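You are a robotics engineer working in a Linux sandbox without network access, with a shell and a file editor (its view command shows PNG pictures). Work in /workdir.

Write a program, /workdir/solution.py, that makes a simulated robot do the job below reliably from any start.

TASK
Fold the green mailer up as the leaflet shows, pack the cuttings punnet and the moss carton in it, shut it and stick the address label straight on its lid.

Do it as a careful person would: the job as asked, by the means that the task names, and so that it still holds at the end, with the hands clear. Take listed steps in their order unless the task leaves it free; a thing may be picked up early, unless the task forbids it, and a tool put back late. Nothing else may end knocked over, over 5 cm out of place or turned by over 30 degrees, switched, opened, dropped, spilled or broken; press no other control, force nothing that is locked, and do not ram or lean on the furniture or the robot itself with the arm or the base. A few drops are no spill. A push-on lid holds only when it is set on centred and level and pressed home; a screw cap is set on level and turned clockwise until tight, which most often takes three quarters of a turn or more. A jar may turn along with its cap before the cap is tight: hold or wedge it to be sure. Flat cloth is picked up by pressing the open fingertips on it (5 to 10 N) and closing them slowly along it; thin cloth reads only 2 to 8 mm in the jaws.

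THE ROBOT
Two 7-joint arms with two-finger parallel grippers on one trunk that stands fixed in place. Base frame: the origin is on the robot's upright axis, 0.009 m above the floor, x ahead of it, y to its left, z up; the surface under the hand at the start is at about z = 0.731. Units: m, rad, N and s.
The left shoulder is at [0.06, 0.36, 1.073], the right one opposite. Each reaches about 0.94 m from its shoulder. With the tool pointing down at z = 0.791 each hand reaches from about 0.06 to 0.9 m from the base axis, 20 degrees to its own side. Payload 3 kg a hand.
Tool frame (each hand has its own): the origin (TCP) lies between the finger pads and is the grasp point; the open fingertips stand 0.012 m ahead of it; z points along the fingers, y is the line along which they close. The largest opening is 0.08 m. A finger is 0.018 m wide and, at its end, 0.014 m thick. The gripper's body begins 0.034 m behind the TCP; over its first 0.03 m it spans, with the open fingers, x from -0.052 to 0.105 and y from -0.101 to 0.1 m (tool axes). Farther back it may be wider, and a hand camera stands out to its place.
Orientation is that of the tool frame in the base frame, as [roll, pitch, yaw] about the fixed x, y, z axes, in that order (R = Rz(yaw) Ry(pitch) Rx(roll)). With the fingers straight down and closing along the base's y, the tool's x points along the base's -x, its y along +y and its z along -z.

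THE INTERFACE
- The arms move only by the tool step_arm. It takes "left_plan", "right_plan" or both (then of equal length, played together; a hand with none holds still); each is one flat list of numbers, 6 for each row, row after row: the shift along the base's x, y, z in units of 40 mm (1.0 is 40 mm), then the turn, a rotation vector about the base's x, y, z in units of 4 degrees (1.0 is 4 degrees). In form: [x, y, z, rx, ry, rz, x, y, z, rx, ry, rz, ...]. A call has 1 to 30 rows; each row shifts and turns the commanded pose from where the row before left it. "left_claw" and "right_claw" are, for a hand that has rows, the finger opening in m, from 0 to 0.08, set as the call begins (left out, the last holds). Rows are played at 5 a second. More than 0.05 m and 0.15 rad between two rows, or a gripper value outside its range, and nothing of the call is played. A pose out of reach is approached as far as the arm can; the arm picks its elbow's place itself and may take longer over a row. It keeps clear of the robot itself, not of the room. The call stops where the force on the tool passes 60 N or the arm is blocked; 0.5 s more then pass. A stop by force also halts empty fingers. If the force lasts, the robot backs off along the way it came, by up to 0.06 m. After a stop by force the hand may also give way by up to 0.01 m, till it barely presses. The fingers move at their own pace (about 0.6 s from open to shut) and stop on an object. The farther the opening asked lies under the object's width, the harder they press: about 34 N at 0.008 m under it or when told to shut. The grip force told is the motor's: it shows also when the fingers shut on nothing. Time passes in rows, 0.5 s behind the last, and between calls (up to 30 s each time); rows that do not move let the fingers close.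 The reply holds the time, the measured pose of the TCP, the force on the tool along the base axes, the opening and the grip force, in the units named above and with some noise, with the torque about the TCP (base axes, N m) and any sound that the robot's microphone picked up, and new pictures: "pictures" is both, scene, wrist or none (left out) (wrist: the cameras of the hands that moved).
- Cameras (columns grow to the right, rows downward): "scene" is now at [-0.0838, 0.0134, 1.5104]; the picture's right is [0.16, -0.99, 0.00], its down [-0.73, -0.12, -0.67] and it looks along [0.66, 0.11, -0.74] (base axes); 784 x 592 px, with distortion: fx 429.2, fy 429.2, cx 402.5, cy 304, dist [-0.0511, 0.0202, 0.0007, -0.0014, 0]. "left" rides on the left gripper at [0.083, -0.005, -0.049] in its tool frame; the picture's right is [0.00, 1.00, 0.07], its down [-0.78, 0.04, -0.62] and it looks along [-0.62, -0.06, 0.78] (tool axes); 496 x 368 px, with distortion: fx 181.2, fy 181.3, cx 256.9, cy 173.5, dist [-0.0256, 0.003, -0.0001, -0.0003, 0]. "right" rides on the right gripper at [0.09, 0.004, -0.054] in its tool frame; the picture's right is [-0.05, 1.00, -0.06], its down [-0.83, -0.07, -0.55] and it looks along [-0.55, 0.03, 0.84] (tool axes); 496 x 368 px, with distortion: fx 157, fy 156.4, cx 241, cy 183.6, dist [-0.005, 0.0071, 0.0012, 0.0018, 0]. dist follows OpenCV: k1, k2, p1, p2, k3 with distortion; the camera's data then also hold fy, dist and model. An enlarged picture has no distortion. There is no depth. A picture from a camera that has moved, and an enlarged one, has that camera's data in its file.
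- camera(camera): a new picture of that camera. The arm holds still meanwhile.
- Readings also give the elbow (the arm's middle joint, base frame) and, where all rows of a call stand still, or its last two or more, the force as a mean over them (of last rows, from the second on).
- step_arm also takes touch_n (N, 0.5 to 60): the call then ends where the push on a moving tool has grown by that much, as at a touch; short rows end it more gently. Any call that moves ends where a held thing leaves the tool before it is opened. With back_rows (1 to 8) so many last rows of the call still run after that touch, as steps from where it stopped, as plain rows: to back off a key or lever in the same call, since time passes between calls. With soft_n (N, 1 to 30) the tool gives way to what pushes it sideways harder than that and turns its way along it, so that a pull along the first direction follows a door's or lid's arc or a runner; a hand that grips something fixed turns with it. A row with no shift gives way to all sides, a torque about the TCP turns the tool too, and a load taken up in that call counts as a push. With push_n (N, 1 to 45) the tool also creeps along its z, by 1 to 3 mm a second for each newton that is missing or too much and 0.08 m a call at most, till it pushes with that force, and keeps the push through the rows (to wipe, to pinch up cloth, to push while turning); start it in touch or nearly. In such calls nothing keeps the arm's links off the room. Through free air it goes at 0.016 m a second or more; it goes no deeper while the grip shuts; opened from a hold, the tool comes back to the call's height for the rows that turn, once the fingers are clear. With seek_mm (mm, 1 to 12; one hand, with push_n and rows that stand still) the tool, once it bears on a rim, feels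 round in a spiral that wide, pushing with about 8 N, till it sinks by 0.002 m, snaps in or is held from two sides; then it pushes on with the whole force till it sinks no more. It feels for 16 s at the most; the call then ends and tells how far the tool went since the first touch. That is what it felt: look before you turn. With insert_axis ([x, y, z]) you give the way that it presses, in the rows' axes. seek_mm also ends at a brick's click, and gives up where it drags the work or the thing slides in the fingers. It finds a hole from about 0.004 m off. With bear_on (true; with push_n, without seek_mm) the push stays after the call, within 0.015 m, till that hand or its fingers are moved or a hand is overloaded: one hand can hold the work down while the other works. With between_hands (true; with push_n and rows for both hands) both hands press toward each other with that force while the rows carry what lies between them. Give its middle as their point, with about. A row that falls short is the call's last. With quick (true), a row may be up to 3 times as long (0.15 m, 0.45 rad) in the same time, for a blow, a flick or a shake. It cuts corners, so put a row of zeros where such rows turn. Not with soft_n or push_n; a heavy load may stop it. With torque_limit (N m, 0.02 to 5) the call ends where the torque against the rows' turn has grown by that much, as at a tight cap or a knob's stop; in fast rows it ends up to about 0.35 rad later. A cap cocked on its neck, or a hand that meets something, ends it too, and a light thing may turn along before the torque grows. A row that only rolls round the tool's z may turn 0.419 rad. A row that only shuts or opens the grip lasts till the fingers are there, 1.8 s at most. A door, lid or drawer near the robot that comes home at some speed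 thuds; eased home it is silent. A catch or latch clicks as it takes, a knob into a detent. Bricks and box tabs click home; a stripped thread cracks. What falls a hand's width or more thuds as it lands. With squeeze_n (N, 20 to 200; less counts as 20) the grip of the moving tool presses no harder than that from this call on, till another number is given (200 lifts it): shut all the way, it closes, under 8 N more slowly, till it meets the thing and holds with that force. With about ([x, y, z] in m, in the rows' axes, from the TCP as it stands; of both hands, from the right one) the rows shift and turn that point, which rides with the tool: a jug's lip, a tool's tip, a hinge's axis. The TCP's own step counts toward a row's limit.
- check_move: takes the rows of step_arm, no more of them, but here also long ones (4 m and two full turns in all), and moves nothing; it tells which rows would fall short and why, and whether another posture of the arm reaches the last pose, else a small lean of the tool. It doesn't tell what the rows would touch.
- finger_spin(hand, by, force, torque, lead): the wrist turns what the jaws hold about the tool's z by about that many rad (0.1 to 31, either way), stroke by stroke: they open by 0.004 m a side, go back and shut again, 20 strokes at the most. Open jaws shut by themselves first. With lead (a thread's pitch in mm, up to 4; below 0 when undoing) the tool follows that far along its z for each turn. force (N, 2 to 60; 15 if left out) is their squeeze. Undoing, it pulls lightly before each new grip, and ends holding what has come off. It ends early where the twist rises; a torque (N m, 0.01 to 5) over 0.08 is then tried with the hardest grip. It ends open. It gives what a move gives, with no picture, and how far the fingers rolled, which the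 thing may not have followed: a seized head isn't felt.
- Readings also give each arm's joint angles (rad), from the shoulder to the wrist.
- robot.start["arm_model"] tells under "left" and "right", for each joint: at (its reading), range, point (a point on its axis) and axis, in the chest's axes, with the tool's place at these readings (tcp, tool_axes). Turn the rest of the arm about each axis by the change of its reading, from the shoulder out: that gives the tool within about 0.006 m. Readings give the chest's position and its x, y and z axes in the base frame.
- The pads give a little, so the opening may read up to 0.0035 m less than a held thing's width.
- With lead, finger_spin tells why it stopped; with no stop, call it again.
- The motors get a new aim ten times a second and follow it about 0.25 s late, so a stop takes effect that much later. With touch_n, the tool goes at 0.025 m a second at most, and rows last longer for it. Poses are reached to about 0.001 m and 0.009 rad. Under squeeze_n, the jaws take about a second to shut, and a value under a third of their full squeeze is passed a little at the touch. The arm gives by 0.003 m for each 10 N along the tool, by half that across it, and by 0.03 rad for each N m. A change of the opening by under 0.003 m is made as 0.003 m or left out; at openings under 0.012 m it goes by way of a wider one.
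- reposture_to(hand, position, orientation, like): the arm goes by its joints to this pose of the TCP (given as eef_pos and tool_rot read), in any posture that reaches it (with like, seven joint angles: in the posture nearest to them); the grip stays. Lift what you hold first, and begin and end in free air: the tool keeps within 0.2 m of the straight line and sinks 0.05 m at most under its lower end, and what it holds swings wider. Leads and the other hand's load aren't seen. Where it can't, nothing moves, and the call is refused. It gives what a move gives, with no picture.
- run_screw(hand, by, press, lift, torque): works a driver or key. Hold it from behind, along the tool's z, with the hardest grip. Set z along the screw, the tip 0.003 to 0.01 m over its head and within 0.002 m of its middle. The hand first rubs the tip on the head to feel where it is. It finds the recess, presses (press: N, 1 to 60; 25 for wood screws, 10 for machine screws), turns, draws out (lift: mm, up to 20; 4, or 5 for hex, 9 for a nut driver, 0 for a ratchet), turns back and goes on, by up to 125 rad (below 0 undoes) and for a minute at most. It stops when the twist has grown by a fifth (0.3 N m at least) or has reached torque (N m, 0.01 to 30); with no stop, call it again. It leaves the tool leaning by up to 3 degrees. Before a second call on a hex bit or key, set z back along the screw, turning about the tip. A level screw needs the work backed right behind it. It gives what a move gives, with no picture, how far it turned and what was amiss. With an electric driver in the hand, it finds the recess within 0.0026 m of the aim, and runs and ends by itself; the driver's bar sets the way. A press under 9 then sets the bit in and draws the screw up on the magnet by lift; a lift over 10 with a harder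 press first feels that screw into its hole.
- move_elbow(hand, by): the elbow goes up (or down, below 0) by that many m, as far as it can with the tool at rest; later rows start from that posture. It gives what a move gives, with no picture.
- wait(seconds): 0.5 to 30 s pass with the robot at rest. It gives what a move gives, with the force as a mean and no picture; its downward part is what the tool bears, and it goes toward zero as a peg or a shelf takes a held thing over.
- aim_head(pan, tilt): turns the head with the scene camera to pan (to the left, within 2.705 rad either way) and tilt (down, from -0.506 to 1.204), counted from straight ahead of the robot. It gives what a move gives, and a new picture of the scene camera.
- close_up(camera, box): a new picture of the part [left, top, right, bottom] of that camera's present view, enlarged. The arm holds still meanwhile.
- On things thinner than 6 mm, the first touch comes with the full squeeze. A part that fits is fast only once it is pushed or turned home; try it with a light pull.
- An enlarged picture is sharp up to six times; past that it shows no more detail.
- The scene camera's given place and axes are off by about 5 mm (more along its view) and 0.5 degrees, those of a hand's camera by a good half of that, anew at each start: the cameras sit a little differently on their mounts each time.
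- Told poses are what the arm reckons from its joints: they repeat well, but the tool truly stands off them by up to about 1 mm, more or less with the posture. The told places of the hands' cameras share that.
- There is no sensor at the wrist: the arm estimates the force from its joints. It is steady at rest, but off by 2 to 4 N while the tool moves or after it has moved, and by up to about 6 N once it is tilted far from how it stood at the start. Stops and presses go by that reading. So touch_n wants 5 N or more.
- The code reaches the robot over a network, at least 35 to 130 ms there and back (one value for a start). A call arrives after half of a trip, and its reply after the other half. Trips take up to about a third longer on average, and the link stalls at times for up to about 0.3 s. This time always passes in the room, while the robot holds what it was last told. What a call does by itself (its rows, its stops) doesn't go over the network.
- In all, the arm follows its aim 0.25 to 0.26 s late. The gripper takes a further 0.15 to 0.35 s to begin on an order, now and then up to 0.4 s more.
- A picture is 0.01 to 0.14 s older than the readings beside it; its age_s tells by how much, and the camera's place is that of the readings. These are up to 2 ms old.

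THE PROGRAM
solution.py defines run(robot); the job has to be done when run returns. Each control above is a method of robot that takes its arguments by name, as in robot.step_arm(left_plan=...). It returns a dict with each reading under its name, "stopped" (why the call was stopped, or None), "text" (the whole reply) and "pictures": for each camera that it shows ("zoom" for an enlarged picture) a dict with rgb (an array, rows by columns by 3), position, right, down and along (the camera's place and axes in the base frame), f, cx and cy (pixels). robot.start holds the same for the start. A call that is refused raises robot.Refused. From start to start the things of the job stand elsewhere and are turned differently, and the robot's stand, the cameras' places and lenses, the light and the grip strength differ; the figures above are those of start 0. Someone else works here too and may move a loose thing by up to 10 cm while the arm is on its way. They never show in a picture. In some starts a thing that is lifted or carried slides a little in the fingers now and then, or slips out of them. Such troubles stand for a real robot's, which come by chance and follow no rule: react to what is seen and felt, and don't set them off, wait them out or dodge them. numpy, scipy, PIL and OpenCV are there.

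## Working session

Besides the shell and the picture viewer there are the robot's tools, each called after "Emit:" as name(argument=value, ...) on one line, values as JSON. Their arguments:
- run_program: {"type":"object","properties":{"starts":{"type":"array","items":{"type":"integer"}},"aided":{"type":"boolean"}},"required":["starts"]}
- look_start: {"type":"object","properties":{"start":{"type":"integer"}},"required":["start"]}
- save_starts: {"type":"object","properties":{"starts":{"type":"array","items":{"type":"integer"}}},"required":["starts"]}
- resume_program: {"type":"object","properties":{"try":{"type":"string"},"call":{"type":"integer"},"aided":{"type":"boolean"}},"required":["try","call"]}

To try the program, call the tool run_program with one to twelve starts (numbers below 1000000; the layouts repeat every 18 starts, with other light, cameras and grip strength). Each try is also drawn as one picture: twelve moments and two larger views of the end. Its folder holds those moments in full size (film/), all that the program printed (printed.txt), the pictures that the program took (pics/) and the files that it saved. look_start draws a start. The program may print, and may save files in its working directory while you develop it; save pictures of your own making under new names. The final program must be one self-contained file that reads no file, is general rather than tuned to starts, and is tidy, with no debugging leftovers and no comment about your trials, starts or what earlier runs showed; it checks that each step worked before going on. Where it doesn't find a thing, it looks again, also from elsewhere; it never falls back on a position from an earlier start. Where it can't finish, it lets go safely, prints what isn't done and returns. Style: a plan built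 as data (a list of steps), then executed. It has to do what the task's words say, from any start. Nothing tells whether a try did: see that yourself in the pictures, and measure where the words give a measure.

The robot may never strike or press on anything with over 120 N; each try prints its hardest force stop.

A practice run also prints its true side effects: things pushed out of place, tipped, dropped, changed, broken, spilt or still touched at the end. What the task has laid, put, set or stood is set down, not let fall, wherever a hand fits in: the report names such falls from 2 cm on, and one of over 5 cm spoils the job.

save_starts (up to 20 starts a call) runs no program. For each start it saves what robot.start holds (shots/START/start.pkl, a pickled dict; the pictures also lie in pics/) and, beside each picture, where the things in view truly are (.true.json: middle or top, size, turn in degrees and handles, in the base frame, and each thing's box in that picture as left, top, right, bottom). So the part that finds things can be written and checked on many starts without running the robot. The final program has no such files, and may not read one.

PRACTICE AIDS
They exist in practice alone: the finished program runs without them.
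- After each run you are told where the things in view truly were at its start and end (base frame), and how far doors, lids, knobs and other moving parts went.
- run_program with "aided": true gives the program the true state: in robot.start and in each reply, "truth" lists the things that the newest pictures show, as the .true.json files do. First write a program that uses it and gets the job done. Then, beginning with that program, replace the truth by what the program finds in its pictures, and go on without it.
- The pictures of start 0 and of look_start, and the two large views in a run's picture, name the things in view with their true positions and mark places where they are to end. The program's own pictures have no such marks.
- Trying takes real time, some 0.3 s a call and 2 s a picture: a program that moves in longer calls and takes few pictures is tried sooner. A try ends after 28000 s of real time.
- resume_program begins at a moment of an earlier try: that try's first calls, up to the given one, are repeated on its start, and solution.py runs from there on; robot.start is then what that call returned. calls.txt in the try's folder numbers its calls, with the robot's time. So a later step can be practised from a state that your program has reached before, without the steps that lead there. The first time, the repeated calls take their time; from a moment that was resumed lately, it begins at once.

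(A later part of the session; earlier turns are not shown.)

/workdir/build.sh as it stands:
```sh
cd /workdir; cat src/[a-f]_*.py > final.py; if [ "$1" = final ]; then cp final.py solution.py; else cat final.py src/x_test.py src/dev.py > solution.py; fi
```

```bash
cd /workdir; cat src/a_motion.py src/d_job.py src/f_plan.py
```

```text
"""Fold the mailer, pack the punnet and the carton in it, shut it and label it.

Lengths are in mm and angles in degrees; the robot's own units appear only where it is called.
The mailer's frame has its origin under the middle of the base, x to the right and y toward the lid.
A hand's pose is the middle of its fingertips' ends, with the tool's axes.
"""
import heapq
import itertools
import re
from collections import namedtuple

import cv2
import numpy as np
from scipy import ndimage
from scipy.optimize import least_squares
from scipy.spatial.transform import Rotation

HANDS = ('left', 'right')
SIDE = {'left': -1, 'right': 1}
OTHER = {'left': 'right', 'right': 'left'}
ROLL_MIDDLE, ROLL_RANGE = {'left': 125, 'right': -100}, 120
TIP_AHEAD = 12.0
FAST, STEADY, SLOW = 220, 60, 15


class Trouble(Exception):
    """A step did not have the effect that it should have."""


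# ---------------------------------------------------------------- geometry

def vec(*values):
    return np.array(values, float)


def unit(v):
    return np.asarray(v, float) / np.linalg.norm(v)


def heading(angle):
    return vec(np.cos(np.radians(angle)), np.sin(np.radians(angle)))


def azimuth(v):
    return np.degrees(np.arctan2(v[1], v[0]))


def wrapped(angle, middle=0, period=360):
    return (angle - middle + period / 2) % period + middle - period / 2


def turn(axis, angle):
    return Rotation.from_euler(axis, angle, degrees=True).as_matrix()


def spin(vector):
    return cv2.Rodrigues(np.radians(vec(*vector)))[0]


def spin_of(matrix):
    return Rotation.from_matrix(matrix).as_rotvec(degrees=True)


def sweep(first, last, step=6):
    return np.linspace(first, last, int(abs(last - first) / step) + 2)


def tool(camera, lean_x=0, lean_y=0):
    """Axes of a tool that points down, its camera at this azimuth and its wrist leaning toward +x and +y."""
    return turn('x', -lean_y) @ turn('y', lean_x) @ turn('z', camera) @ np.diag([1.0, -1.0, -1.0])


def upright(hand, axes):
    """The same tool with its lean taken out, as far as the wrist can roll."""
    camera = azimuth(Rotation.align_vectors([[0, 0, -1]], [axes[:, 2]])[0].apply(axes[:, 0].copy()))
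    return tool(ROLL_MIDDLE[hand] + np.clip(wrapped(camera - ROLL_MIDDLE[hand], -40 * SIDE[hand]), -ROLL_RANGE, ROLL_RANGE))


def shifted(pose, by):
    return pose[0] + by, pose[1]


def raised(pose, by):
    return shifted(pose, vec(0, 0, by))


def backed(pose, by):
    return shifted(pose, -by * pose[1][:, 2])


class Frame:
    """A level frame."""

    def __init__(self, origin, yaw):
        self.origin, self.yaw = np.array(origin, float), float(yaw)
        self.axes = turn('z', self.yaw)

    def world(self, points):
        return self.origin + np.asarray(points, float) @ self.axes.T

    def local(self, points):
        return (np.asarray(points, float) - self.origin) @ self.axes

    def pose(self, x, y, z, axes):
        return self.world([x, y, z]), self.axes @ axes

    def moved(self, x=0, y=0, z=0, yaw=0):
        return Frame(self.world([x, y, z]), self.yaw + yaw)


# ---------------------------------------------------------------- the arms

class Arms:
    """Moves the hands through poses and keeps track of where they are aimed."""

    def __init__(self, robot, readings):
        self.robot, self.readings = robot, readings
        self.heard = ''
        self.resync()

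    def resync(self):
        self.aim = {hand: self.pose(hand) for hand in HANDS}

    def pose(self, hand):
        axes = Rotation.from_euler('xyz', self.readings[hand + '_tool_rot']).as_matrix()
        return 1000 * vec(*self.readings[hand + '_eef_pos']) + TIP_AHEAD * axes[:, 2], axes

    def force(self, hand):
        return vec(*self.readings[hand + '_force'])

    def opening(self, hand):
        return 1000 * self.readings[hand + '_opening']

    def wait(self, seconds):
        self.readings = self.robot.wait(seconds=seconds)

    def rows(self, paths, speed):
        """Cuts the hands' paths into rows, so that they pass their poses together."""
        poses = {hand: [self.aim[hand]] for hand in paths}
        for i in range(max(map(len, paths.values()))):
            legs = {}
            for hand, path in paths.items():
                (place, axes), goal = poses[hand][-1], path[min(i, len(path) - 1)]
                legs[hand] = place, axes, goal[0] - place, spin_of(goal[1] @ axes.T)
            count = max(max(np.linalg.norm(shift) / (speed / 5), np.linalg.norm(twist) / 8, 0.1)
                        for _, _, shift, twist in legs.values())
            for part in np.linspace(0, 1, int(np.ceil(count - 1e-6)) + 1)[1:]:
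                for hand, (place, axes, shift, twist) in legs.items():
                    poses[hand].append((place + part * shift, spin(part * twist) @ axes))
        return poses

    def move(self, paths, speed=FAST, jaws=None, carrying=False, **options):
        """Plays the paths. Tells whether a touch ended them; any stop also ends the other hand's press."""
        while any(paths.values()):
            poses = self.rows(paths, speed)
            call = {hand + '_claw': opening / 1000 for hand, opening in (jaws or {}).items()}
            for hand in paths:
                part = [backed(pose, TIP_AHEAD) for pose in poses[hand][:31]]
                call[hand + '_plan'] = [float(value) for a, b in zip(part, part[1:])
                                        for value in (*(b[0] - a[0]) / 40, *spin_of(b[1] @ a[1].T) / 4)]
            self.readings = self.robot.step_arm(**call, **options)
            self.aim.update({hand: poses[hand][:31][-1] for hand in paths})
            stop, text, played = self.readings['stopped'], self.readings['text'], 31
            self.heard += text + '\n'
            if stop:
                self.resync()
                if 'left the tool' in stop and not carrying:
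                    row = re.search(r'row (\d+)', stop)
                    played = int(row.group(1)) if row else len(part) - 1
                elif 'touch_n' in options and 'limit' not in stop and 'left the tool' not in stop:
                    return True
                else:
                    raise Trouble(stop)
            short = [hand for hand in paths if hand + ' hand out of reach' in text]
            if short:
                self.aim.update({hand: self.pose(hand) for hand in short})
                raise Trouble('a pose is out of reach for the %s hand' % short[0])
            paths = {hand: poses[hand][played:] for hand in paths}
        return False

    def go(self, hand, *path, speed=FAST, jaws=None, **options):
        return self.move({hand: path}, speed, None if jaws is None else {hand: jaws}, **options)

    def grip(self, hand, opening, **options):
        self.go(hand, *[self.aim[hand]] * 4, jaws=opening, **options)
        return self.opening(hand)

    def flight(self, hand, goal):
        """A straight path between upright poses on which the wrist rolls the way round that its joint allows."""
        ends = [np.r_[place, wrapped(azimuth(axes[:, 0]), ROLL_MIDDLE[hand])] for place, axes in (self.aim[hand], goal)]
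        change = ends[1] - ends[0]
        count = int(max(np.linalg.norm(change[:3]) / 43, abs(change[3]) / 7.9)) + 2
        return [(end[:3], tool(end[3])) for end in np.linspace(*ends, count)[1:]]

    def untwist(self, hand):
        """Brings the elbow back over the line from the shoulder to the hand, if it has wandered off."""
        joints = vec(*self.readings[hand + '_joint angles'])
        if abs(joints[2]) > 0.7 or abs(joints[4]) > 0.7:
            like = [joints[0] + joints[2], 0.2, 0, joints[3], 0, 0.7, joints[6] + joints[4]]
            place, axes = backed(self.aim[hand], TIP_AHEAD)
            self.readings = self.robot.reposture_to(hand=hand, position=(place / 1000).tolist(), like=like,
                                                    orientation=Rotation.from_matrix(axes).as_euler('xyz').tolist())
            self.aim[hand] = self.pose(hand)

    def touch_down(self, hand, depth):
        """Lowers the hand till it touches something, and gives its pose there."""
        if not self.go(hand, raised(self.aim[hand], -depth), speed=10, touch_n=6):
            raise Trouble('the %s hand felt nothing under it' % hand)
        return self.pose(hand)


# ---------------------------------------------------------------- the state of the job

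FINGER = 13.3
FRONT = -90
LEFT_SHOULDER, RIGHT_SHOULDER = Frame([60, 360, 1073], 0), Frame([60, -360, 1073], 0)
WITHIN_REACH = Frame([560, 0, 735], 0), (340, 640)


def outward(hand):
    """The azimuth of the mailer's end on this hand's side."""
    return 90 - 90 * SIDE[hand]


class Job:
    """What is known of the table, of the things on it, of the mailer's creases and of how a hand holds the mailer."""

    def __init__(self, robot):
        self.robot, self.arms, self.eyes = robot, Arms(robot, robot.start), Eyes(robot)
        self.box = self.bench = self.station = self.packing = self.hold = None
        self.angles = dict.fromkeys(list(PANELS)[1:], 0.0)
        self.places, self.packed = {}, []

    def shapes(self, *names):
        return [(self.places[name], outline) for name in names if name not in self.packed for outline, _ in LOOKS[name].shapes]

    def stretch(self, hand):
        """How much this hand has to lean toward its shoulder to reach the mailer, from 0 to 1."""
        return np.interp(gap(self.box, RIGHT_SHOULDER), [660, 760], [0, 1]) if hand == 'right' else 0

    def park(self, hand, camera=None, jaws=None):
        """Takes the hand up and out to its own side of the mailer, upright, and rolls it there for what it does next."""
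        arms, box = self.arms, self.box
        x, y, z = box.local(arms.aim[hand][0])
        out = box.world([SIDE[hand] * max(SIDE[hand] * x, 250), y, max(z, 150)]), upright(hand, arms.aim[hand][1])
        arms.go(hand, raised(arms.aim[hand], max(0, 110 - z)), out)
        goal = box.pose(SIDE[hand] * 250, 0, 150, tool(outward(hand) if camera is None else camera))
        arms.go(hand, *arms.flight(hand, goal), jaws=jaws)
        arms.untwist(hand)

    def stand_aside(self, *hands):
        """Lifts the hands out of each other's way and out of the scene camera's view of the table."""
        for hand in hands:
            place, axes = self.arms.aim[hand]
            self.arms.go(hand, (vec(*place[:2], max(place[2], 1000)), upright(hand, axes)))
            self.arms.go(hand, *self.arms.flight(hand, (vec(500, -SIDE[hand] * 440, 1110), tool(180))), jaws=80)
            self.arms.untwist(hand)

    def let_go(self, hand):
        """Opens the fingers if they may be on the card, and draws them back."""
        arms = self.arms
        if 1 < arms.opening(hand) < 20:
            arms.grip(hand, 30)
        clear = raised(arms.pose(hand), 5)
        arms.go(hand, clear, backed(clear, 42), speed=STEADY)

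    def take_hold(self, how=None, hand=None):
        """Has this hand hold the mailer in this way, or no hand at all."""
        if self.hold and self.hold != (how, hand):
            holder, self.hold = self.hold[1], None
            self.let_go(holder)
        if how and not self.hold:
            how(self, hand)
            self.hold = how, hand

    def views(self, area):
        """Pictures of the area: from the head as it stands, from the head turned to it, and from a hand above it."""
        yield self.eyes.take('scene')
        x, y, z = area.origin - self.eyes.take('scene').place
        self.robot.aim_head(pan=float(np.arctan2(y, x)), tilt=float(min(np.arctan2(-z, np.hypot(x, y)), 1.2)))
        yield self.eyes.take('scene')
        hand = 'left' if area.origin[1] >= 0 else 'right'
        self.stand_aside(*HANDS)
        self.arms.go(hand, *self.arms.flight(hand, (area.origin + [-60, 0, 330], tool(180))))
        picture = self.eyes.take(hand)
        self.stand_aside(hand)
        yield picture

    def search(self, name, area, extent):
        for picture in self.views(area):
            place = self.eyes.find(picture, name, area, extent)
            if place:
                return place
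        raise Trouble('the %s is nowhere to be seen' % name)

    def search_table(self, name):
        self.places[name] = self.search(name, self.bench.frame.moved(600, 180), (400, 175))

    def look(self, worked=None):
        """Measures the mailer's place and creases; worked gives the range in which to seek creases that were just bent."""
        eyes, pictures = self.eyes, [self.eyes.take(camera) for camera in CAMERAS]
        box, angles = self.box, dict(self.angles)
        for stride in (0, 20):
            for step in (stride, stride / 2, stride / 4) if stride else ():
                for moves in (grid(*[np.arange(-6, 7) * step] * 2).reshape(-1, 2), np.outer(np.arange(-6, 7), [0, 0, 0, step / 3])):
                    box = max((box.moved(*move) for move in moves), key=lambda frame: eyes.cover(pictures, frame, angles))
            for crease, ends in 2 * list((worked or {}).items()):
                angles[crease] = max(sweep(*ends, 5), key=lambda angle: eyes.cover(pictures, box, {**angles, crease: angle}))
            leeway = {'frame': (6, 6, 0.01, 3), **{crease: 1.5 + abs(angle) / 30 for crease, angle in angles.items()}}
            *fitted, agreement = eyes.fit(pictures, box, angles, leeway)
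            if agreement > 0.4:
                self.box, self.angles = fitted
                return
        raise Trouble('the mailer does not look as it should')

    def check(self, crease, least, most=180):
        if not least <= self.angles[crease] <= most:
            raise Trouble('the %s stands at %.0f degrees' % (crease, self.angles[crease]))


# ---------------------------------------------------------------- getting ready

ITEMS = ('punnet', 'carton')
BLANK = rim(*[panel[3] for panel in PANELS.values()])
OPEN_BOX = [oblong(-92, 92, -56, 56), oblong(-82, 82, 0, 175)]
OPEN_FINGERS = rim(oblong(-11, 11, -54, 54))


def survey(job):
    """Finds the mailer, feels the table's height through it, and maps the table with what stands on it."""
    arms, eyes = job.arms, job.eyes
    job.stand_aside(*HANDS)
    box = job.search('mailer', *WITHIN_REACH)
    pictures = [eyes.take('scene')]
    box, _, _ = eyes.fit(pictures, box, job.angles, {'frame': (20, 20, 5, 3)})
    for camera in (215, 35):
        arms.go('left', *arms.flight('left', (box.world([0, 30, 170]), tool(camera))))
        pictures.append(eyes.take('left'))
    box, _, _ = eyes.fit(pictures, box, job.angles, {'frame': (20, 20, 15, 3)})
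    arms.go('left', (box.world([0, 30, 18]), tool(camera)), jaws=40)
    box = Frame([*box.origin[:2], arms.touch_down('left', 35)[0][2] - CARD], box.yaw)
    job.stand_aside('left')
    job.box, _, agreement = eyes.fit(pictures, box, job.angles, {'frame': (10, 10, 0.01, 2)}, calibrate=True)
    if agreement < 0.5:
        raise Trouble('the pictures of the flat mailer do not agree')
    table = eyes.table(pictures[0], job.box.world([0, 40, 0]))
    job.places = {name: job.search(name, table.moved(650, 180), (350, 175)) for name in ('feeder', *ITEMS)}
    job.bench = Bench(eyes, eyes.take('scene'), table, {'mailer': job.box, **job.places})


def choose_places(job):
    """Picks where to fold, with the front wall over the table's edge, and where to pack, within the right hand's reach."""
    bench = job.bench
    high, low = bench.clearance(job.shapes('feeder')), bench.clearance(job.shapes('feeder', *ITEMS))
    presses, low_reach, open_box = oblong(-162, 162, -42, 42), rim(*LOW_REACH), rim(*OPEN_BOX)

    def merit(frame):
        overhang = 114.5 - bench.inset(frame, [(62, 0)])[0]
        cramp = min(gap(frame.moved(x, -45), LEFT_SHOULDER) for x in (-70, -160, -250))
        stretch = gap(frame.moved(80, -20), RIGHT_SHOULDER)
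        musts = high(frame, HIGH_REACH) - 12, bench.inset(frame, presses).min() - 16, overhang - 24, 775 - stretch
        return (10 * np.minimum(musts, 0).sum() + 2 * min(cramp, 320) + 0.4 * min(low(frame, low_reach), 8)
                - 0.3 * max(stretch, 590) - abs(frame.yaw - bench.frame.yaw) - 0.5 * abs(overhang - 38))

    job.station = job.packing = max((bench.frame.moved(x, y, 0, yaw) for x in range(165, 340, 5)
                                     for y in range(64, 104, 4) for yaw in range(-10, 6, 2)), key=merit)
    while gap(job.packing, RIGHT_SHOULDER) > 690:
        further = job.packing.moved(5)
        if high(further, open_box) < 15 or bench.inset(further, OPEN_BOX[0]).min() < -15:
            break
        job.packing = further


def best_grip(room, place, rolls, offsets):
    """Where on a thing (x, y, z, yaw in its frame) the right hand has most room for its body; the first roll is preferred."""
    def merit(grip):
        hand = place.moved(*grip)
        strain = abs(hand.yaw - ROLL_MIDDLE['right'])
        return (min(room(hand, HAND_BODY), 16) - abs(grip[0]) / 5 - abs(wrapped(grip[3] - rolls[0], 0, 180)) / 10
                - strain / 100 - 10 * max(0, strain - ROLL_RANGE))

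    return max(((x, 0, 0, wrapped(place.yaw + roll + flip, ROLL_MIDDLE['right']) - place.yaw)
                for x in offsets for roll in rolls for flip in (0, 180)), key=merit)


def grasp_frame(room, place):
    return place.moved(*best_grip(room, place, [0], range(-20, 21, 5)))


def hover(job, name, over):
    """Brings the right hand above the thing till its camera shows the thing there; over gives the hand's frame."""
    arms = job.arms
    for _ in range(5):
        expected = job.places[name]
        above = over(expected).pose(0, 0, 100, tool(0))
        arms.go('right', raised(arms.aim['right'], max(0, above[0][2] - arms.aim['right'][0][2])), jaws=76)
        arms.go('right', *arms.flight('right', above))
        found = job.eyes.find(job.eyes.take('right'), name, expected, (120, 120))
        if found is None:
            job.stand_aside('right')
            job.search_table(name)
        else:
            job.places[name] = Frame(found.origin, wrapped(found.yaw, expected.yaw, 180))
            if gap(found, expected) < 15:
                return job.places[name]
    raise Trouble('the %s is not where it was seen' % name)


def slide(job, hand, frames, height, press, jaws):
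    """Presses the open fingertips on a flat thing of this height and takes it along the table through these frames."""
    arms, room = job.arms, job.bench.clearance(job.shapes('feeder'))

    def touching(frame):
        """Close by the feeder, the hand leans away from it."""
        lean = np.interp(room(frame, HAND_BODY), [-8, 4], [-18, 0]) * np.sign(frame.local(job.places['feeder'].origin)[0])
        return frame.pose(0, 0, height + 9 * abs(heading(lean)[1]), tool(0, lean))

    poses = [touching(frame) for frame in frames]
    arms.go(hand, *arms.flight(hand, frames[0].pose(0, 0, 120, tool(0))), raised(poses[0], 40), raised(poses[0], 8), jaws=jaws)
    depth = poses[0][0][2] - arms.touch_down(hand, 20)[0][2] + press
    arms.go(hand, raised(poses[0], -depth), speed=SLOW)
    arms.go(hand, *[raised(pose, -depth) for pose in poses], speed=STEADY)
    arms.go(hand, raised(poses[-1], 40), speed=STEADY)
    arms.go(hand, frames[-1].pose(0, 0, 130, tool(0)))


def make_room(job, name):
    """Slides the thing to the nearest place that is out of the folding's way and open to the hand."""
    bench, outline = job.bench, rim(LOOKS[name].shapes[0][0])
    others, box = job.shapes('feeder', *(set(ITEMS) - {name})), [(job.packing, part) for part in OPEN_BOX]
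    high_now, high_later = bench.clearance(job.shapes('feeder')), bench.clearance(job.shapes('feeder') + box)
    low_now = bench.clearance(others + [(job.box, panel[3]) for panel in PANELS.values()])
    low_later, beside = bench.clearance(others + box + [(job.station, part) for part in LOW_REACH]), bench.clearance(others)

    def room(place):
        grasp = grasp_frame(high_later, place)
        return min(high_later(grasp, HAND_BODY) - 6, beside(grasp, OPEN_FINGERS), low_later(place, outline),
                   bench.inset(place, outline).min() + 10)

    def pressing(place):
        return best_grip(high_now, place, [90, 0], [0])

    def toll(place, grip):
        hand = place.moved(*grip)
        tight = min(low_now(place, outline), high_now(hand, HAND_BODY), bench.inset(place, outline).min() + 10)
        return max(0, 10 - tight) + max(0, abs(hand.yaw - ROLL_MIDDLE['right']) - ROLL_RANGE)

    for _ in range(4):
        if room(job.places[name]) >= 0:
            return
        start = hover(job, name, lambda place: place.moved(*pressing(place)))
        grip = pressing(start)
        places = route(start, lambda place: toll(place, grip), lambda place: 10 - room(place), 10, 5)
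        jaws = 56 if abs(heading(grip[3])[1]) > 0.5 else 14
        slide(job, 'right', [place.moved(*grip) for place in places], LOOKS[name].height, 3, jaws)
        job.places[name] = places[-1]
        hover(job, name, lambda place: place.moved(*pressing(place)))
    raise Trouble('the %s does not slide out of the way' % name)


def bring_to_edge(job):
    """Turns and slides the flat mailer to the folding place, stroke by stroke, pressing on one of its outer walls."""
    arms, bench, station = job.arms, job.bench, job.station
    high, low = bench.clearance(job.shapes('feeder')), bench.clearance(job.shapes('feeder', *ITEMS))

    def off(frame):
        return np.hypot(gap(frame, station), 2.5 * wrapped(frame.yaw - station.yaw))

    def toll(frame, grip):
        hand = frame.moved(*grip)
        tight = min(low(frame, BLANK), high(hand, HAND_BODY) - 5, bench.inset(hand, OPEN_FINGERS).min())
        return max(0, 15 - tight) + max(0, -30 - bench.inset(frame, BLANK).min()) / 50

    job.stand_aside('right')
    for _ in range(8):
        box, by = job.box, wrapped(station.yaw - job.box.yaw)
        if off(box) < 6:
            return
        x = min((-120, 120), key=lambda wall: abs(bench.frame.local(box.world([wall, 0, 0]))[1] - 160) + wall / 20)
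        grip = x, 0, 0, wrapped(box.yaw, ROLL_MIDDLE['left'] - np.clip(by / 2, -30, 30), 180) - box.yaw
        arms.go('left', *arms.flight('left', box.moved(*grip).pose(0, 0, 130, tool(0))))
        job.look()
        if gap(job.box, box) > 8:
            continue
        places = route(box, lambda frame: toll(frame, grip), lambda frame: 1.3 * (off(frame) - 18), 15, 6)
        hands = [place.moved(*grip) for place in (*places, Frame(station.origin, wrapped(station.yaw, places[-1].yaw)))]
        hands = list(itertools.takewhile(lambda hand: abs(hand.yaw - ROLL_MIDDLE['left']) <= ROLL_RANGE, hands))
        slide(job, 'left', hands, CARD, 6, 72)
        job.box = hands[-1].moved(yaw=-grip[3]).moved(-x)
        job.look()
    raise Trouble('the flat mailer does not follow the fingers')


def tune_cameras(job):
    """Measures how the cameras sit, from views of the flat mailer at the folding place."""
    arms, eyes, pictures = job.arms, job.eyes, []
    for camera in (35, 125, 215):
        arms.go('left', *arms.flight('left', (job.box.world([0, 30, 150]), tool(camera))), jaws=80)
        pictures.append(eyes.take('left'))
    job.stand_aside('left')
    pictures.append(eyes.take('scene'))
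    for hand, camera in (('left', None), ('right', FRONT), ('right', None)):
        job.park(hand, camera)
        pictures.append(eyes.take(hand))
    errors = dict(eyes.errors)
    box, _, agreement = eyes.fit(pictures, job.box, job.angles, {'frame': (10, 10, 0.01, 2)}, calibrate=True)
    if agreement < 0.6:
        eyes.errors = errors
        raise Trouble('the pictures of the flat mailer do not agree')
    job.box = box


# ---------------------------------------------------------------- the plan

# A step: what it is called, what does it with which arguments, and how which hand holds the mailer meanwhile.
Step = namedtuple('Step', 'name action arguments hold', defaults=[(), ()])
PLAN = [
    Step('find the things', survey),
    Step('choose where to work', choose_places),
    Step('make room at the punnet', make_room, ['punnet']),
    Step('make room at the carton', make_room, ['carton']),
    Step('bring the mailer to the edge', bring_to_edge),
    Step('tune the cameras', tune_cameras),
    Step('crease the front and back walls', crease_walls, ['right'], (hold_base, 'left')),
    Step('raise the back wall', raise_wall, ['left', 'back wall'], (hold_flap, 'right')),
    Step('raise the front wall', raise_wall, ['right', 'front wall'], (hold_flap, 'left')),
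    Step('fold the right ears in', fold_ears, ['right'], (hold_flap, 'left')),
    Step('fold the left ears in', fold_ears, ['left'], (hold_flap, 'right')),
    Step('set the back wall upright', right_back_wall, ['left'], (hold_flap, 'right')),
    Step('roll the right wall in', roll_side, ['right'], (hold_front, 'left')),
    Step('roll the left wall in', roll_side, ['left'], (hold_front, 'right')),
    Step('fold the left wing', fold_wing, ['left'], (hold_front, 'right')),
    Step('fold the right wing', fold_wing, ['right'], (hold_end, 'left')),
    Step('draw the box near', draw_near, ['left']),
    Step('fold the tuck flap', open_lid, ['right'], (hold_end, 'left')),
    Step('pack the punnet', pack, ['right', 'punnet'], (hold_end, 'left')),
    Step('pack the carton', pack, ['right', 'carton'], (hold_end, 'left')),
    Step('shut the lid', shut_lid, ['right']),
    Step('set the box clear', set_clear, ['left']),
    Step('stick the label on', stick_label, ['left']),
    Step('press the label down', press_label, ['left']),
]
TRIES = 3


def withdraw(job):
    """Lets go of the mailer with the working hand, then with the holding one, and takes both out of the way."""
    hands = (OTHER[job.hold[1]], job.hold[1]) if job.hold else HANDS
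    low = [hand for hand in hands if job.box and job.box.local(job.arms.aim[hand][0])[2] < 240]
    job.hold = None
    for move, hand in [*itertools.product((job.let_go, job.park), low), *itertools.product([job.stand_aside], hands)]:
        try:
            move(hand)
        except (Trouble, job.robot.Refused) as trouble:
            print('The %s hand is hindered: %s' % (hand, trouble))


def attempt(job, step):
    for _ in range(TRIES):
        try:
            job.take_hold(*step.hold)
            step.action(job, *step.arguments)
            return True
        except (Trouble, job.robot.Refused) as trouble:
            print('Could not %s: %s' % (step.name, trouble))
            withdraw(job)
    return False


def run(robot):
    job = Job(robot)
    for index, step in enumerate(PLAN):
        if not attempt(job, step):
            print('Not done: ' + ', '.join(left.name for left in PLAN[index:]) + '.')
            return
    job.stand_aside(*HANDS)
    print('The mailer is folded, packed, shut and labelled.')
```

```bash
cd /workdir; cat src/b_vision.py src/c_bench.py; cat dev/set.py; tail -5 runs/043_start1/calls.txt; grep -n "STEP\|step" runs/043_start1/log.txt | tail -20 | cut -c1-250
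```

```text
# ---------------------------------------------------------------- the things

CARD = 3.0
HALF_DEPTH, HALF_LENGTH, WALL = 51.5, 88.0, 63.0
EAR_HINGE, WING_HINGE, LID, TUCK, SIDE_FLAP = 84.5, 76.0, 99.0, 57.5, 130.7


def oblong(x0, x1, y0, y1):
    return vec((x0, y0), (x1, y0), (x1, y1), (x0, y1))


def disc(x, y, radius):
    return (x, y) + radius * heading(np.arange(0, 360, 30)).T


def along(outline, spacing):
    """Points spread along a closed outline, and the outline's direction at each."""
    points, ways = [], []
    for a, b in zip(outline, np.roll(outline, -1, axis=0)):
        count = int(np.linalg.norm(b - a) / spacing) + 1
        points += [a + (b - a) * (i + 0.5) / count for i in range(count)]
        ways += [unit(b - a)] * count
    return np.array(points), np.array(ways)


def level(points, z=0):
    return np.insert(np.asarray(points, float), 2, z, axis=-1)


def die_cut():
    """The flat mailer. Each panel has the panel it hangs on, a point and the axis of its crease, and its outline."""
    panels = {
        'base': (None, None, None, oblong(-88, 88, -51.5, 51.5)),
        'front wall': ('base', (0, -51.5), (-1, 0), oblong(-85.5, 85.5, -114.5, -51.5)),
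        'back wall': ('base', (0, 51.5), (1, 0), oblong(-85.5, 85.5, 51.5, 114.5)),
        'lid': ('back wall', (0, 114.5), (1, 0), oblong(-78, 78, 114.5, 213.5)),
        'tuck flap': ('lid', (0, 213.5), (1, 0), vec((-73, 213.5), (73, 213.5), (73, 251), (67, 265), (53, 271),
                                                     (-53, 271), (-67, 265), (-73, 251)))}
    ear = vec((85.5, 54.5), (128, 54.5), (132, 58.5), (132, 97), (108, 111.5), (85.5, 113))
    wing = vec((78, 117), (85, 118), (100, 125), (120, 144), (131, 160), (131, 189.5), (78, 208))
    inner = vec((158, -48.7), (218.7, -46.3), (218.7, 46.3), (158, 48.7))
    for end, side in SIDE.items():
        for name, parent, crease, outline in (('front ear', 'front wall', EAR_HINGE, ear * [1, -1]),
                                              ('back ear', 'back wall', EAR_HINGE, ear),
                                              ('outer wall', 'base', 88, oblong(88, 151, -53, 53)),
                                              ('wall top', end + ' outer wall', 151, oblong(151, 158, -49, 49)),
                                              ('inner wall', end + ' wall top', 158, inner),
                                              ('lid wing', 'lid', WING_HINGE, wing)):
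            panels[end + ' ' + name] = parent, (side * crease, 0), (0, -side), outline * [side, 1]
    return panels


def folded(angles):
    """For each panel, the turn and the shift that take it from the flat mailer to where these creases put it."""
    poses = {'base': (np.eye(3), vec(0, 0, CARD / 2))}
    for name, (parent, point, axis, _) in list(PANELS.items())[1:]:
        axes = poses[parent][0] @ spin(vec(*axis, 0) * angles[name])
        poses[name] = axes, poses[parent][1] + (poses[parent][0] - axes) @ vec(*point, 0)
    return poses


PANELS = die_cut()
RIMS = {name: along(panel[3], 7) for name, panel in PANELS.items()}

# A thing from above: its height, the height of its marks, the grain in which it is sought, its coloured shapes
# (the first is its outline), and the colour around it where that is not the table's.
Look = namedtuple('Look', 'height marks grain shapes ground', defaults=[None])
PRINT = [(oblong(-26, 26, -38, 38), (220, 215, 210)), (oblong(-21, 21, 25, 34), (130, 128, 125)),
         (oblong(-19, 19, -31, -14), (140, 138, 135))]
LOOKS = {
    'mailer': Look(CARD, CARD, 8, [(panel[3], (50, 100, 65)) for panel in PANELS.values()]),
    'punnet': Look(22, 11, 3, [(oblong(-57.5, 57.5, -23, 23), (145, 142, 140)), (disc(-37, 0, 14), (70, 100, 65)),
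                               (disc(0, 0, 14), (85, 75, 95)), (disc(37, 0, 14), (90, 62, 62))]),
    'carton': Look(17, 17, 3, [(oblong(-50, 50, -20, 20), (170, 125, 90)), (oblong(-44, 44, -16, 16), (215, 205, 185)),
                               (oblong(-38, 38, -2, 12), (95, 125, 90)), (oblong(-26, 26, -12, -6), (155, 145, 130))]),
    'feeder': Look(75, 75, 3, [(oblong(-60, 60, -14, 104), (55, 58, 68)), (oblong(-46, 46, -15, -7), (165, 165, 165)), *PRINT]),
    'label': Look(0, 0, 2, PRINT, vec(55, 70, 65))}
CAMERAS = ('scene', 'left', 'right')
MOUNT_LEEWAY = [7] * 3 + [0.7] * 3 + ([3.5] * 3 + [0.4] * 3) * 2
LIKENESS = 0.3
TABLE_THICKNESS = 25


# ---------------------------------------------------------------- seeing

class Picture:
    """A camera's picture. Its mount error is a shift and a turn in the camera's own axes."""

    def __init__(self, camera, data):
        self.camera, self.data = camera, data
        self.rgb = np.asarray(data['rgb'], np.float32)
        self.place = 1000 * vec(*data['position'])
        self.axes = vec(data['right'], data['down'], data['along'])
        red, green, blue = cv2.split(cv2.GaussianBlur(self.rgb, (0, 0), 0.6))
        self.green = (green - 0.7 * red - 0.3 * blue) / (green + 12)

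    def project(self, points, error):
        data = self.data
        local = ((points - self.place) @ self.axes.T - error[:3]) @ spin(error[3:])
        x, y = np.moveaxis(np.clip(local[..., :2] / np.maximum(local[..., 2:], 1), -2.2, 2.2), -1, 0)
        k1, k2, p1, p2, k3 = data.get('dist', np.zeros(5))
        r2 = x * x + y * y
        bulge = 1 + r2 * (k1 + r2 * (k2 + r2 * k3))
        x, y = x * bulge + 2 * p1 * x * y + p2 * (r2 + 2 * x * x), y * bulge + 2 * p2 * x * y + p1 * (r2 + 2 * y * y)
        return np.stack([data['cx'] + data['f'] * x, data['cy'] + data.get('fy', data['f']) * y], axis=-1)


def sample(image, pixels, beyond=0):
    return cv2.remap(image, pixels.astype(np.float32), None, cv2.INTER_LINEAR, borderValue=[beyond] * 4)


def grid(xs, ys):
    return np.stack(np.meshgrid(xs, ys), axis=-1)


def tones(rgb):
    """Brightness and two hues, on scales in which the light only adds a constant."""
    red, green, blue = np.moveaxis(np.log(rgb + 10), -1, 0)
    return np.stack([green, 2 * (green - red), 2 * (blue - green)], axis=-1).astype(np.float32)


def bareness(rgb, ground):
    """How well the hue matches the bare table's, from 0 to 1."""
    hue = tones(ground)[1:]
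    return 1 - np.minimum(np.linalg.norm(tones(rgb)[..., 1:] - hue, axis=-1) / (0.1 + np.linalg.norm(hue) / 2), 1)


def paint(image, outline, colour):
    cv2.fillPoly(image, [np.round(16 * outline).astype(np.int32)], np.ravel(colour).tolist(), shift=4)


def drawing(look, ground, grain):
    """How the thing should look on this ground, and where the drawing's first pixel lies in the thing's frame."""
    corners = np.vstack([outline for outline, _ in look.shapes])
    first = corners.min(axis=0) - 3 * look.grain
    width, height = ((corners.max(axis=0) + 3 * look.grain - first) / grain + 1).astype(int)
    image = np.full((3 * height, 3 * width, 3), ground, np.float32)
    light = ground.mean() / 130 if look.ground is None else 1
    for outline, colour in look.shapes:
        paint(image, 3 * (outline - first) / grain + 1, np.minimum(light * vec(*colour), 255))
    return cv2.GaussianBlur(image, (0, 0), 2)[1::3, 1::3], first


class Eyes:
    """Finds things in pictures, and learns how the cameras sit on their mounts."""

    def __init__(self, robot):
        self.robot = robot
        self.errors = {camera: np.zeros(6) for camera in CAMERAS}

    def take(self, camera):
        return Picture(camera, self.robot.camera(camera=camera)['pictures'][camera])

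    def close_up(self, frame, radius):
        """An enlarged picture of the scene camera around this frame."""
        whole = self.take('scene')
        pixels = whole.project(frame.world(level(disc(0, 0, radius))), self.errors['scene'])
        pixels = np.clip(pixels, 0, whole.green.shape[::-1]).astype(int)
        box = [*pixels.min(axis=0).tolist(), *pixels.max(axis=0).tolist()]
        return Picture('scene', self.robot.close_up(camera='scene', box=box)['pictures']['zoom'])

    def top_view(self, picture, frame, points, z=0):
        return sample(picture.rgb, picture.project(frame.world(level(points, z)), self.errors[picture.camera]))

    def ground(self, picture, near):
        """The table's colour around this place: it is the warmest that covers much of it."""
        around = self.top_view(picture, Frame(near, 0), grid(*[np.arange(-240, 240, 8)] * 2)).reshape(-1, 3)
        around = around[around.min(axis=1) > 0]
        if len(around) < 200:
            raise Trouble('the %s camera does not show the place' % picture.camera)
        warmth = around[:, 0] / around[:, 2]
        return np.median(around[warmth >= np.percentile(warmth, 65)], axis=0)

    def find(self, picture, name, area, extent):
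        """The thing's frame, no farther than this (x, y) from the area's origin, or None where nothing looks like it."""
        look = LOOKS[name]
        ground = self.ground(picture, area.origin) if look.ground is None else look.ground

        def match(template, first, grain, frame, span):
            ends = first + grain * (vec(*template.shape[1::-1]) - 0.5) + span
            points = grid(*[np.arange(a - span, b, grain) for a, b in zip(first, ends)])
            view = self.top_view(picture, frame, points, look.marks)
            view = tones(cv2.GaussianBlur(np.where(view > 0, view, ground), (0, 0), 0.6))
            view[::2] += 0.02
            scores = cv2.matchTemplate(view, tones(template), cv2.TM_CCOEFF_NORMED)
            places = frame.world(level(points[:scores.shape[0], :scores.shape[1]] - first))
            scores[(np.abs(area.local(places)[..., :2]) > extent).any(axis=2)] = -1
            return scores.max(), Frame(places.reshape(-1, 3)[scores.argmax()], frame.yaw)

        best = area
        for grain, span, turns in ((look.grain, np.hypot(*extent), np.arange(0, 360, 10)),
                                   (look.grain / 3, 14, np.arange(-7, 8))):
            template, first = drawing(look, ground, grain)
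            score, best = max((match(template, first, grain, best.moved(yaw=by), span) for by in turns),
                              key=lambda found: found[0])
        best.score = score
        return best if score > LIKENESS else None

    def faces(self, picture, box, angles):
        """For each panel, the height of the face that the camera sees, and that face's outline in the picture."""
        eye, faces = box.local(picture.place), {}
        for name, (axes, shift) in folded(angles).items():
            z = np.sign((eye - shift) @ axes[:, 2]) * CARD / 2
            corners = box.world(level(PANELS[name][3], z) @ axes.T + shift)
            faces[name] = z, picture.project(corners, self.errors[picture.camera])
        return faces

    def shadow(self, picture, faces, scale):
        mask = np.zeros(scale * np.array(picture.green.shape), np.uint8)
        for _, outline in faces.values():
            paint(mask, scale * outline, 255)
        return mask

    def cover(self, pictures, box, angles):
        """How much green the mailer would cover if it stood and were folded like this, less what else it would."""
        masks = [self.shadow(picture, self.faces(picture, box, angles), 1) > 0 for picture in pictures]
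        return sum(np.clip(picture.green[mask] - 0.12, -0.06, 0.12).sum() for picture, mask in zip(pictures, masks))

    def edges(self, picture, box, angles, reach):
        """Pairs points of the mailer's expected contour with the nearest places where the green ends."""
        faces, poses, error = self.faces(picture, box, angles), folded(angles), self.errors[picture.camera]
        mask, steps, pairs = self.shadow(picture, faces, 3), np.arange(-reach - 2, reach + 2.1, 0.25), {}
        for name, (z, outline) in faces.items():
            (points, ways), (axes, shift) = RIMS[name], poses[name]
            pixels, ahead = (picture.project(box.world(level(p, z) @ axes.T + shift), error) for p in (points, points + ways))
            out = (ahead - pixels)[:, ::-1] * [1, -1] * np.sign(cv2.contourArea(outline.astype(np.float32), True))
            out /= np.linalg.norm(out, axis=1, keepdims=True) + 1e-9
            covered = sample(mask, 3 * (pixels[:, None] + vec(-2.5, 1, 2, 4)[:, None] * out[:, None])) > 127
            green = sample(picture.green, pixels[:, None] + steps[:, None] * out[:, None], np.nan)
            inner, outer = green[:, :-16], green[:, 16:]
            fall = np.where((inner > 0.15) & (outer < 0.13), green[:, 5:-11] - green[:, 11:-5], 0)
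            peak = np.argmax(fall * (1 - 0.4 * (steps[8:-8] / reach) ** 4), axis=1)
            good = covered[:, 0] & ~covered[:, 1:].any(axis=1) & (fall.max(axis=1) > 0.05)
            if good.any():
                pairs[name] = level(points[good], z), (pixels + steps[8 + peak, None] * out)[good], out[good]
        return pairs

    def fit(self, pictures, box, angles, leeway, calibrate=False):
        """Fits the mailer's frame and creases to its contour; leeway tells how far x, y, z, yaw and creases may be off.

        Gives the frame, the angles and the share of the contour points seen that agree with them.
        """
        creases, errors = [name for name in angles if name in leeway], dict(self.errors)
        spread = vec(*leeway['frame'], *(leeway[name] for name in creases), *(MOUNT_LEEWAY if calibrate else []))

        def moved(change):
            change = change * spread
            if calibrate:
                self.errors = {c: errors[c] + by for c, by in zip(CAMERAS, change[-18:].reshape(3, 6))}
            return box.moved(*change[:4]), {**angles, **{name: angles[name] + by for name, by in zip(creases, change[4:])}}

        def misses(change, found):
            frame, bends = moved(change)
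            poses, parts = folded(bends), [[]]
            for picture, pairs in zip(pictures, found):
                if pairs:
                    points = np.vstack([pair[0] @ poses[name][0].T + poses[name][1] for name, pair in pairs.items()])
                    pixels, out = (np.vstack([pair[i] for pair in pairs.values()]) for i in (1, 2))
                    parts.append(((picture.project(frame.world(points), self.errors[picture.camera]) - pixels) * out).sum(axis=1))
            return np.concatenate(parts)

        def costs(change, found, scale):
            miss = misses(change, found)
            return np.r_[np.sign(miss) * np.sqrt(np.log1p((miss / scale) ** 2)), change]

        change = np.zeros(len(spread))
        for reach in (10, 6, 3, 2):
            found = [self.edges(picture, *moved(change), reach) for picture in pictures]
            change = least_squares(costs, change, args=(found, reach / 3), max_nfev=8).x
        left = np.abs(misses(change, [self.edges(picture, *moved(change), 10) for picture in pictures]))
        return (*moved(change), np.sum(left < 1.2) / (len(left) + 40))

    def table(self, picture, near):
        """The frame of the table's front left corner, from the lines along which its hue begins."""
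        ground = self.ground(picture, near)

        def beginning(frame, points, places):
            view = self.top_view(picture, frame, points)
            match = bareness(view, ground) * np.minimum(view[..., 0] / ground[0], 0.8) ** 2
            hidden = ndimage.maximum_filter((view.min(axis=2) <= 0) | (view[..., 1] > 1.2 * view[..., 0]), (9, 1))
            rise = np.ma.diff(np.ma.array(match, mask=hidden), axis=0).filled(0).mean(axis=1)
            return (*max(zip(ndimage.gaussian_filter1d(rise, 2), places)), frame.yaw)

        frame = Frame(near, -90)
        for ys, turns in ((np.arange(-420, 0, 3), np.arange(-30, 30)), (np.arange(-30, 30), np.arange(-2, 2, 0.2))):
            points = grid(np.arange(-150, 750, 6), ys)
            _, front, yaw = max(beginning(frame.moved(yaw=by), points, ys) for by in turns)
            frame = Frame(frame.origin, yaw).moved(0, front)
        xs, eye = np.arange(-480, -60, 3), frame.local(picture.place)
        left = beginning(frame, grid(xs, np.arange(50, 450, 6)).swapaxes(0, 1), xs)[1]
        return frame.moved(left, -TABLE_THICKNESS * eye[1] / eye[2])


# ---------------------------------------------------------------- room on the table

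def rim(*outlines):
    return np.vstack([along(outline, 12)[0] for outline in outlines])


def gap(a, b):
    return np.linalg.norm((a.origin - b.origin)[:2])


# Seen from above: the body of an upright hand, and how far the folding reaches low down and at the feeder's height.
HAND_BODY = rim(oblong(-23, 23, -102, 102), oblong(-52, 105, -15, 15))
LOW_REACH = [oblong(-275, 272, -100, 60), oblong(-145, 145, -130, 285)]
HIGH_REACH = rim(oblong(0, 245, -141, 141), oblong(0, 286, -60, 60), oblong(0, 355, -80, -5), oblong(-135, 135, 0, 275))


class Bench:
    """A map of the table, in the frame of its front left corner, with all that is not bare top or a thing of the job."""

    FIRST, GRAIN = vec(-300, -300), 3

    def __init__(self, eyes, picture, frame, things):
        self.frame = frame
        points = self.FIRST + self.GRAIN * grid(np.arange(520), np.arange(320))
        view = cv2.GaussianBlur(eyes.top_view(picture, frame, points), (0, 0), 1)
        ground, eye = eyes.ground(picture, frame.world([600, 200, 0])), frame.local(picture.place)
        odd = (bareness(view, ground) < 0.4) | (view[..., 1] < 0.55 * ground[1])
        self.clutter = (odd & (points > (15, 10)).all(axis=2)).astype(np.uint8)
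        self.clutter[(points < 200).all(axis=2)] = 0
        known = np.zeros_like(self.clutter)
        for name, place in things.items():
            for outline, _ in LOOKS[name].shapes:
                foot = frame.local(place.world(level(outline)))
                top = eye + (foot - eye) * eye[2] / (eye[2] - LOOKS[name].height)
                paint(known, cv2.convexHull(self.cells(frame, np.vstack([foot, top])[:, :2]))[:, 0], 1)
        self.clutter[ndimage.distance_transform_edt(known == 0) < 22 / self.GRAIN] = 0
        self.clutter = cv2.morphologyEx(self.clutter, cv2.MORPH_OPEN, np.ones((4, 4)))

    def cells(self, frame, points):
        return ((self.frame.local(frame.world(level(points)))[:, :2] - self.FIRST) / self.GRAIN).astype(np.float32)

    def inset(self, frame, points):
        """How far each of these points lies within the table's front and left edges."""
        return self.frame.local(frame.world(level(points)))[:, :2].min(axis=1)

    def clearance(self, shapes):
        """A function that tells how far points of a frame are from the clutter and from these (frame, outline) shapes."""
        mask = self.clutter.copy()
        for frame, outline in shapes:
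            paint(mask, self.cells(frame, outline), 1)
        distance = self.GRAIN * (ndimage.distance_transform_edt(mask == 0) - ndimage.distance_transform_edt(mask))
        return lambda frame, points: sample(distance, self.cells(frame, points)[None]).min()


def route(start, toll, remaining, step, twist):
    """The cheapest chain of frames from this one to one where nothing remains; toll tells what passing a frame costs."""
    queue, seen = [(0, 0, [(0, 0, 0)])], {(0, 0, 0)}

    def frame(cell):
        return start.moved(step * cell[0], step * cell[1], 0, twist * cell[2])

    while len(seen) < 40000:
        _, cost, chain = heapq.heappop(queue)
        if remaining(frame(chain[-1])) <= 0:
            return [frame(cell) for cell in chain]
        for move in itertools.product((-1, 0, 1), repeat=3):
            cell = tuple(a + b for a, b in zip(chain[-1], move))
            if cell not in seen:
                seen.add(cell)
                total = cost + step * np.linalg.norm(move) * (1 + toll(frame(cell)))
                heapq.heappush(queue, (total + remaining(frame(cell)), total, chain + [cell]))
    raise Trouble('there is no room on the table')
"""python3 dev/set.py [first=N last=N from=RUN_startS fix=0 tries=N]: builds the dev solution; prints the call to resume from."""
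import sys,os,pickle,re
o=dict(a.split('=') for a in sys.argv[1:]); os.system('sh /workdir/build.sh'); s=open('/workdir/solution.py').read(); st=None; first=int(o.get('first',0))
if 'from' in o:
    d=[d for d in pickle.load(open('/workdir/runs/%s/data.pkl'%o['from'],'rb')) if d['kind']=='state' and d['index']==int(o.get('was',first))][0]; st=d['state']; print('resume',o['from'],'call',d['n'],d['step'])
s=s.replace('FIRST, LAST, STATE = 0, 99, None','FIRST, LAST, STATE = %d, %s, %r\nTRIES = %s'%(first,o.get('last',99),st,o.get('tries','TRIES'))).replace('FIX = True','FIX = %s'%bool(int(o.get('fix',1))))
s=s.replace('TRACE = ()','TRACE = [%s]'%o.get('trace',''))
open('/workdir/solution.py','w').write(s)
518 762.6 s step_arm
519 763.9 s step_arm
520 767.1 s step_arm
521 768.3 s step_arm
522 771.1 s step_arm
1:1 383s STEP 12 roll the right wall in | before: 0 0
34:94 449s STEP 13 roll the left wall in | before: 7 17
38:130 508s STEP 14 fold the left wing | before: 19 7
41:148 543s STEP 15 fold the right wing | before: 6 5
45:176 591s STEP 16 draw the box near | before: 22 8
46:177 594s STEP 17 fold the tuck flap | before: 4 4
50:203 638s STEP 18 pack the punnet | before: 21 6
53:221 671s STEP 19 pack the carton | before: 20 4
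56:238 700s STEP 20 shut the lid | before: 20 3
```

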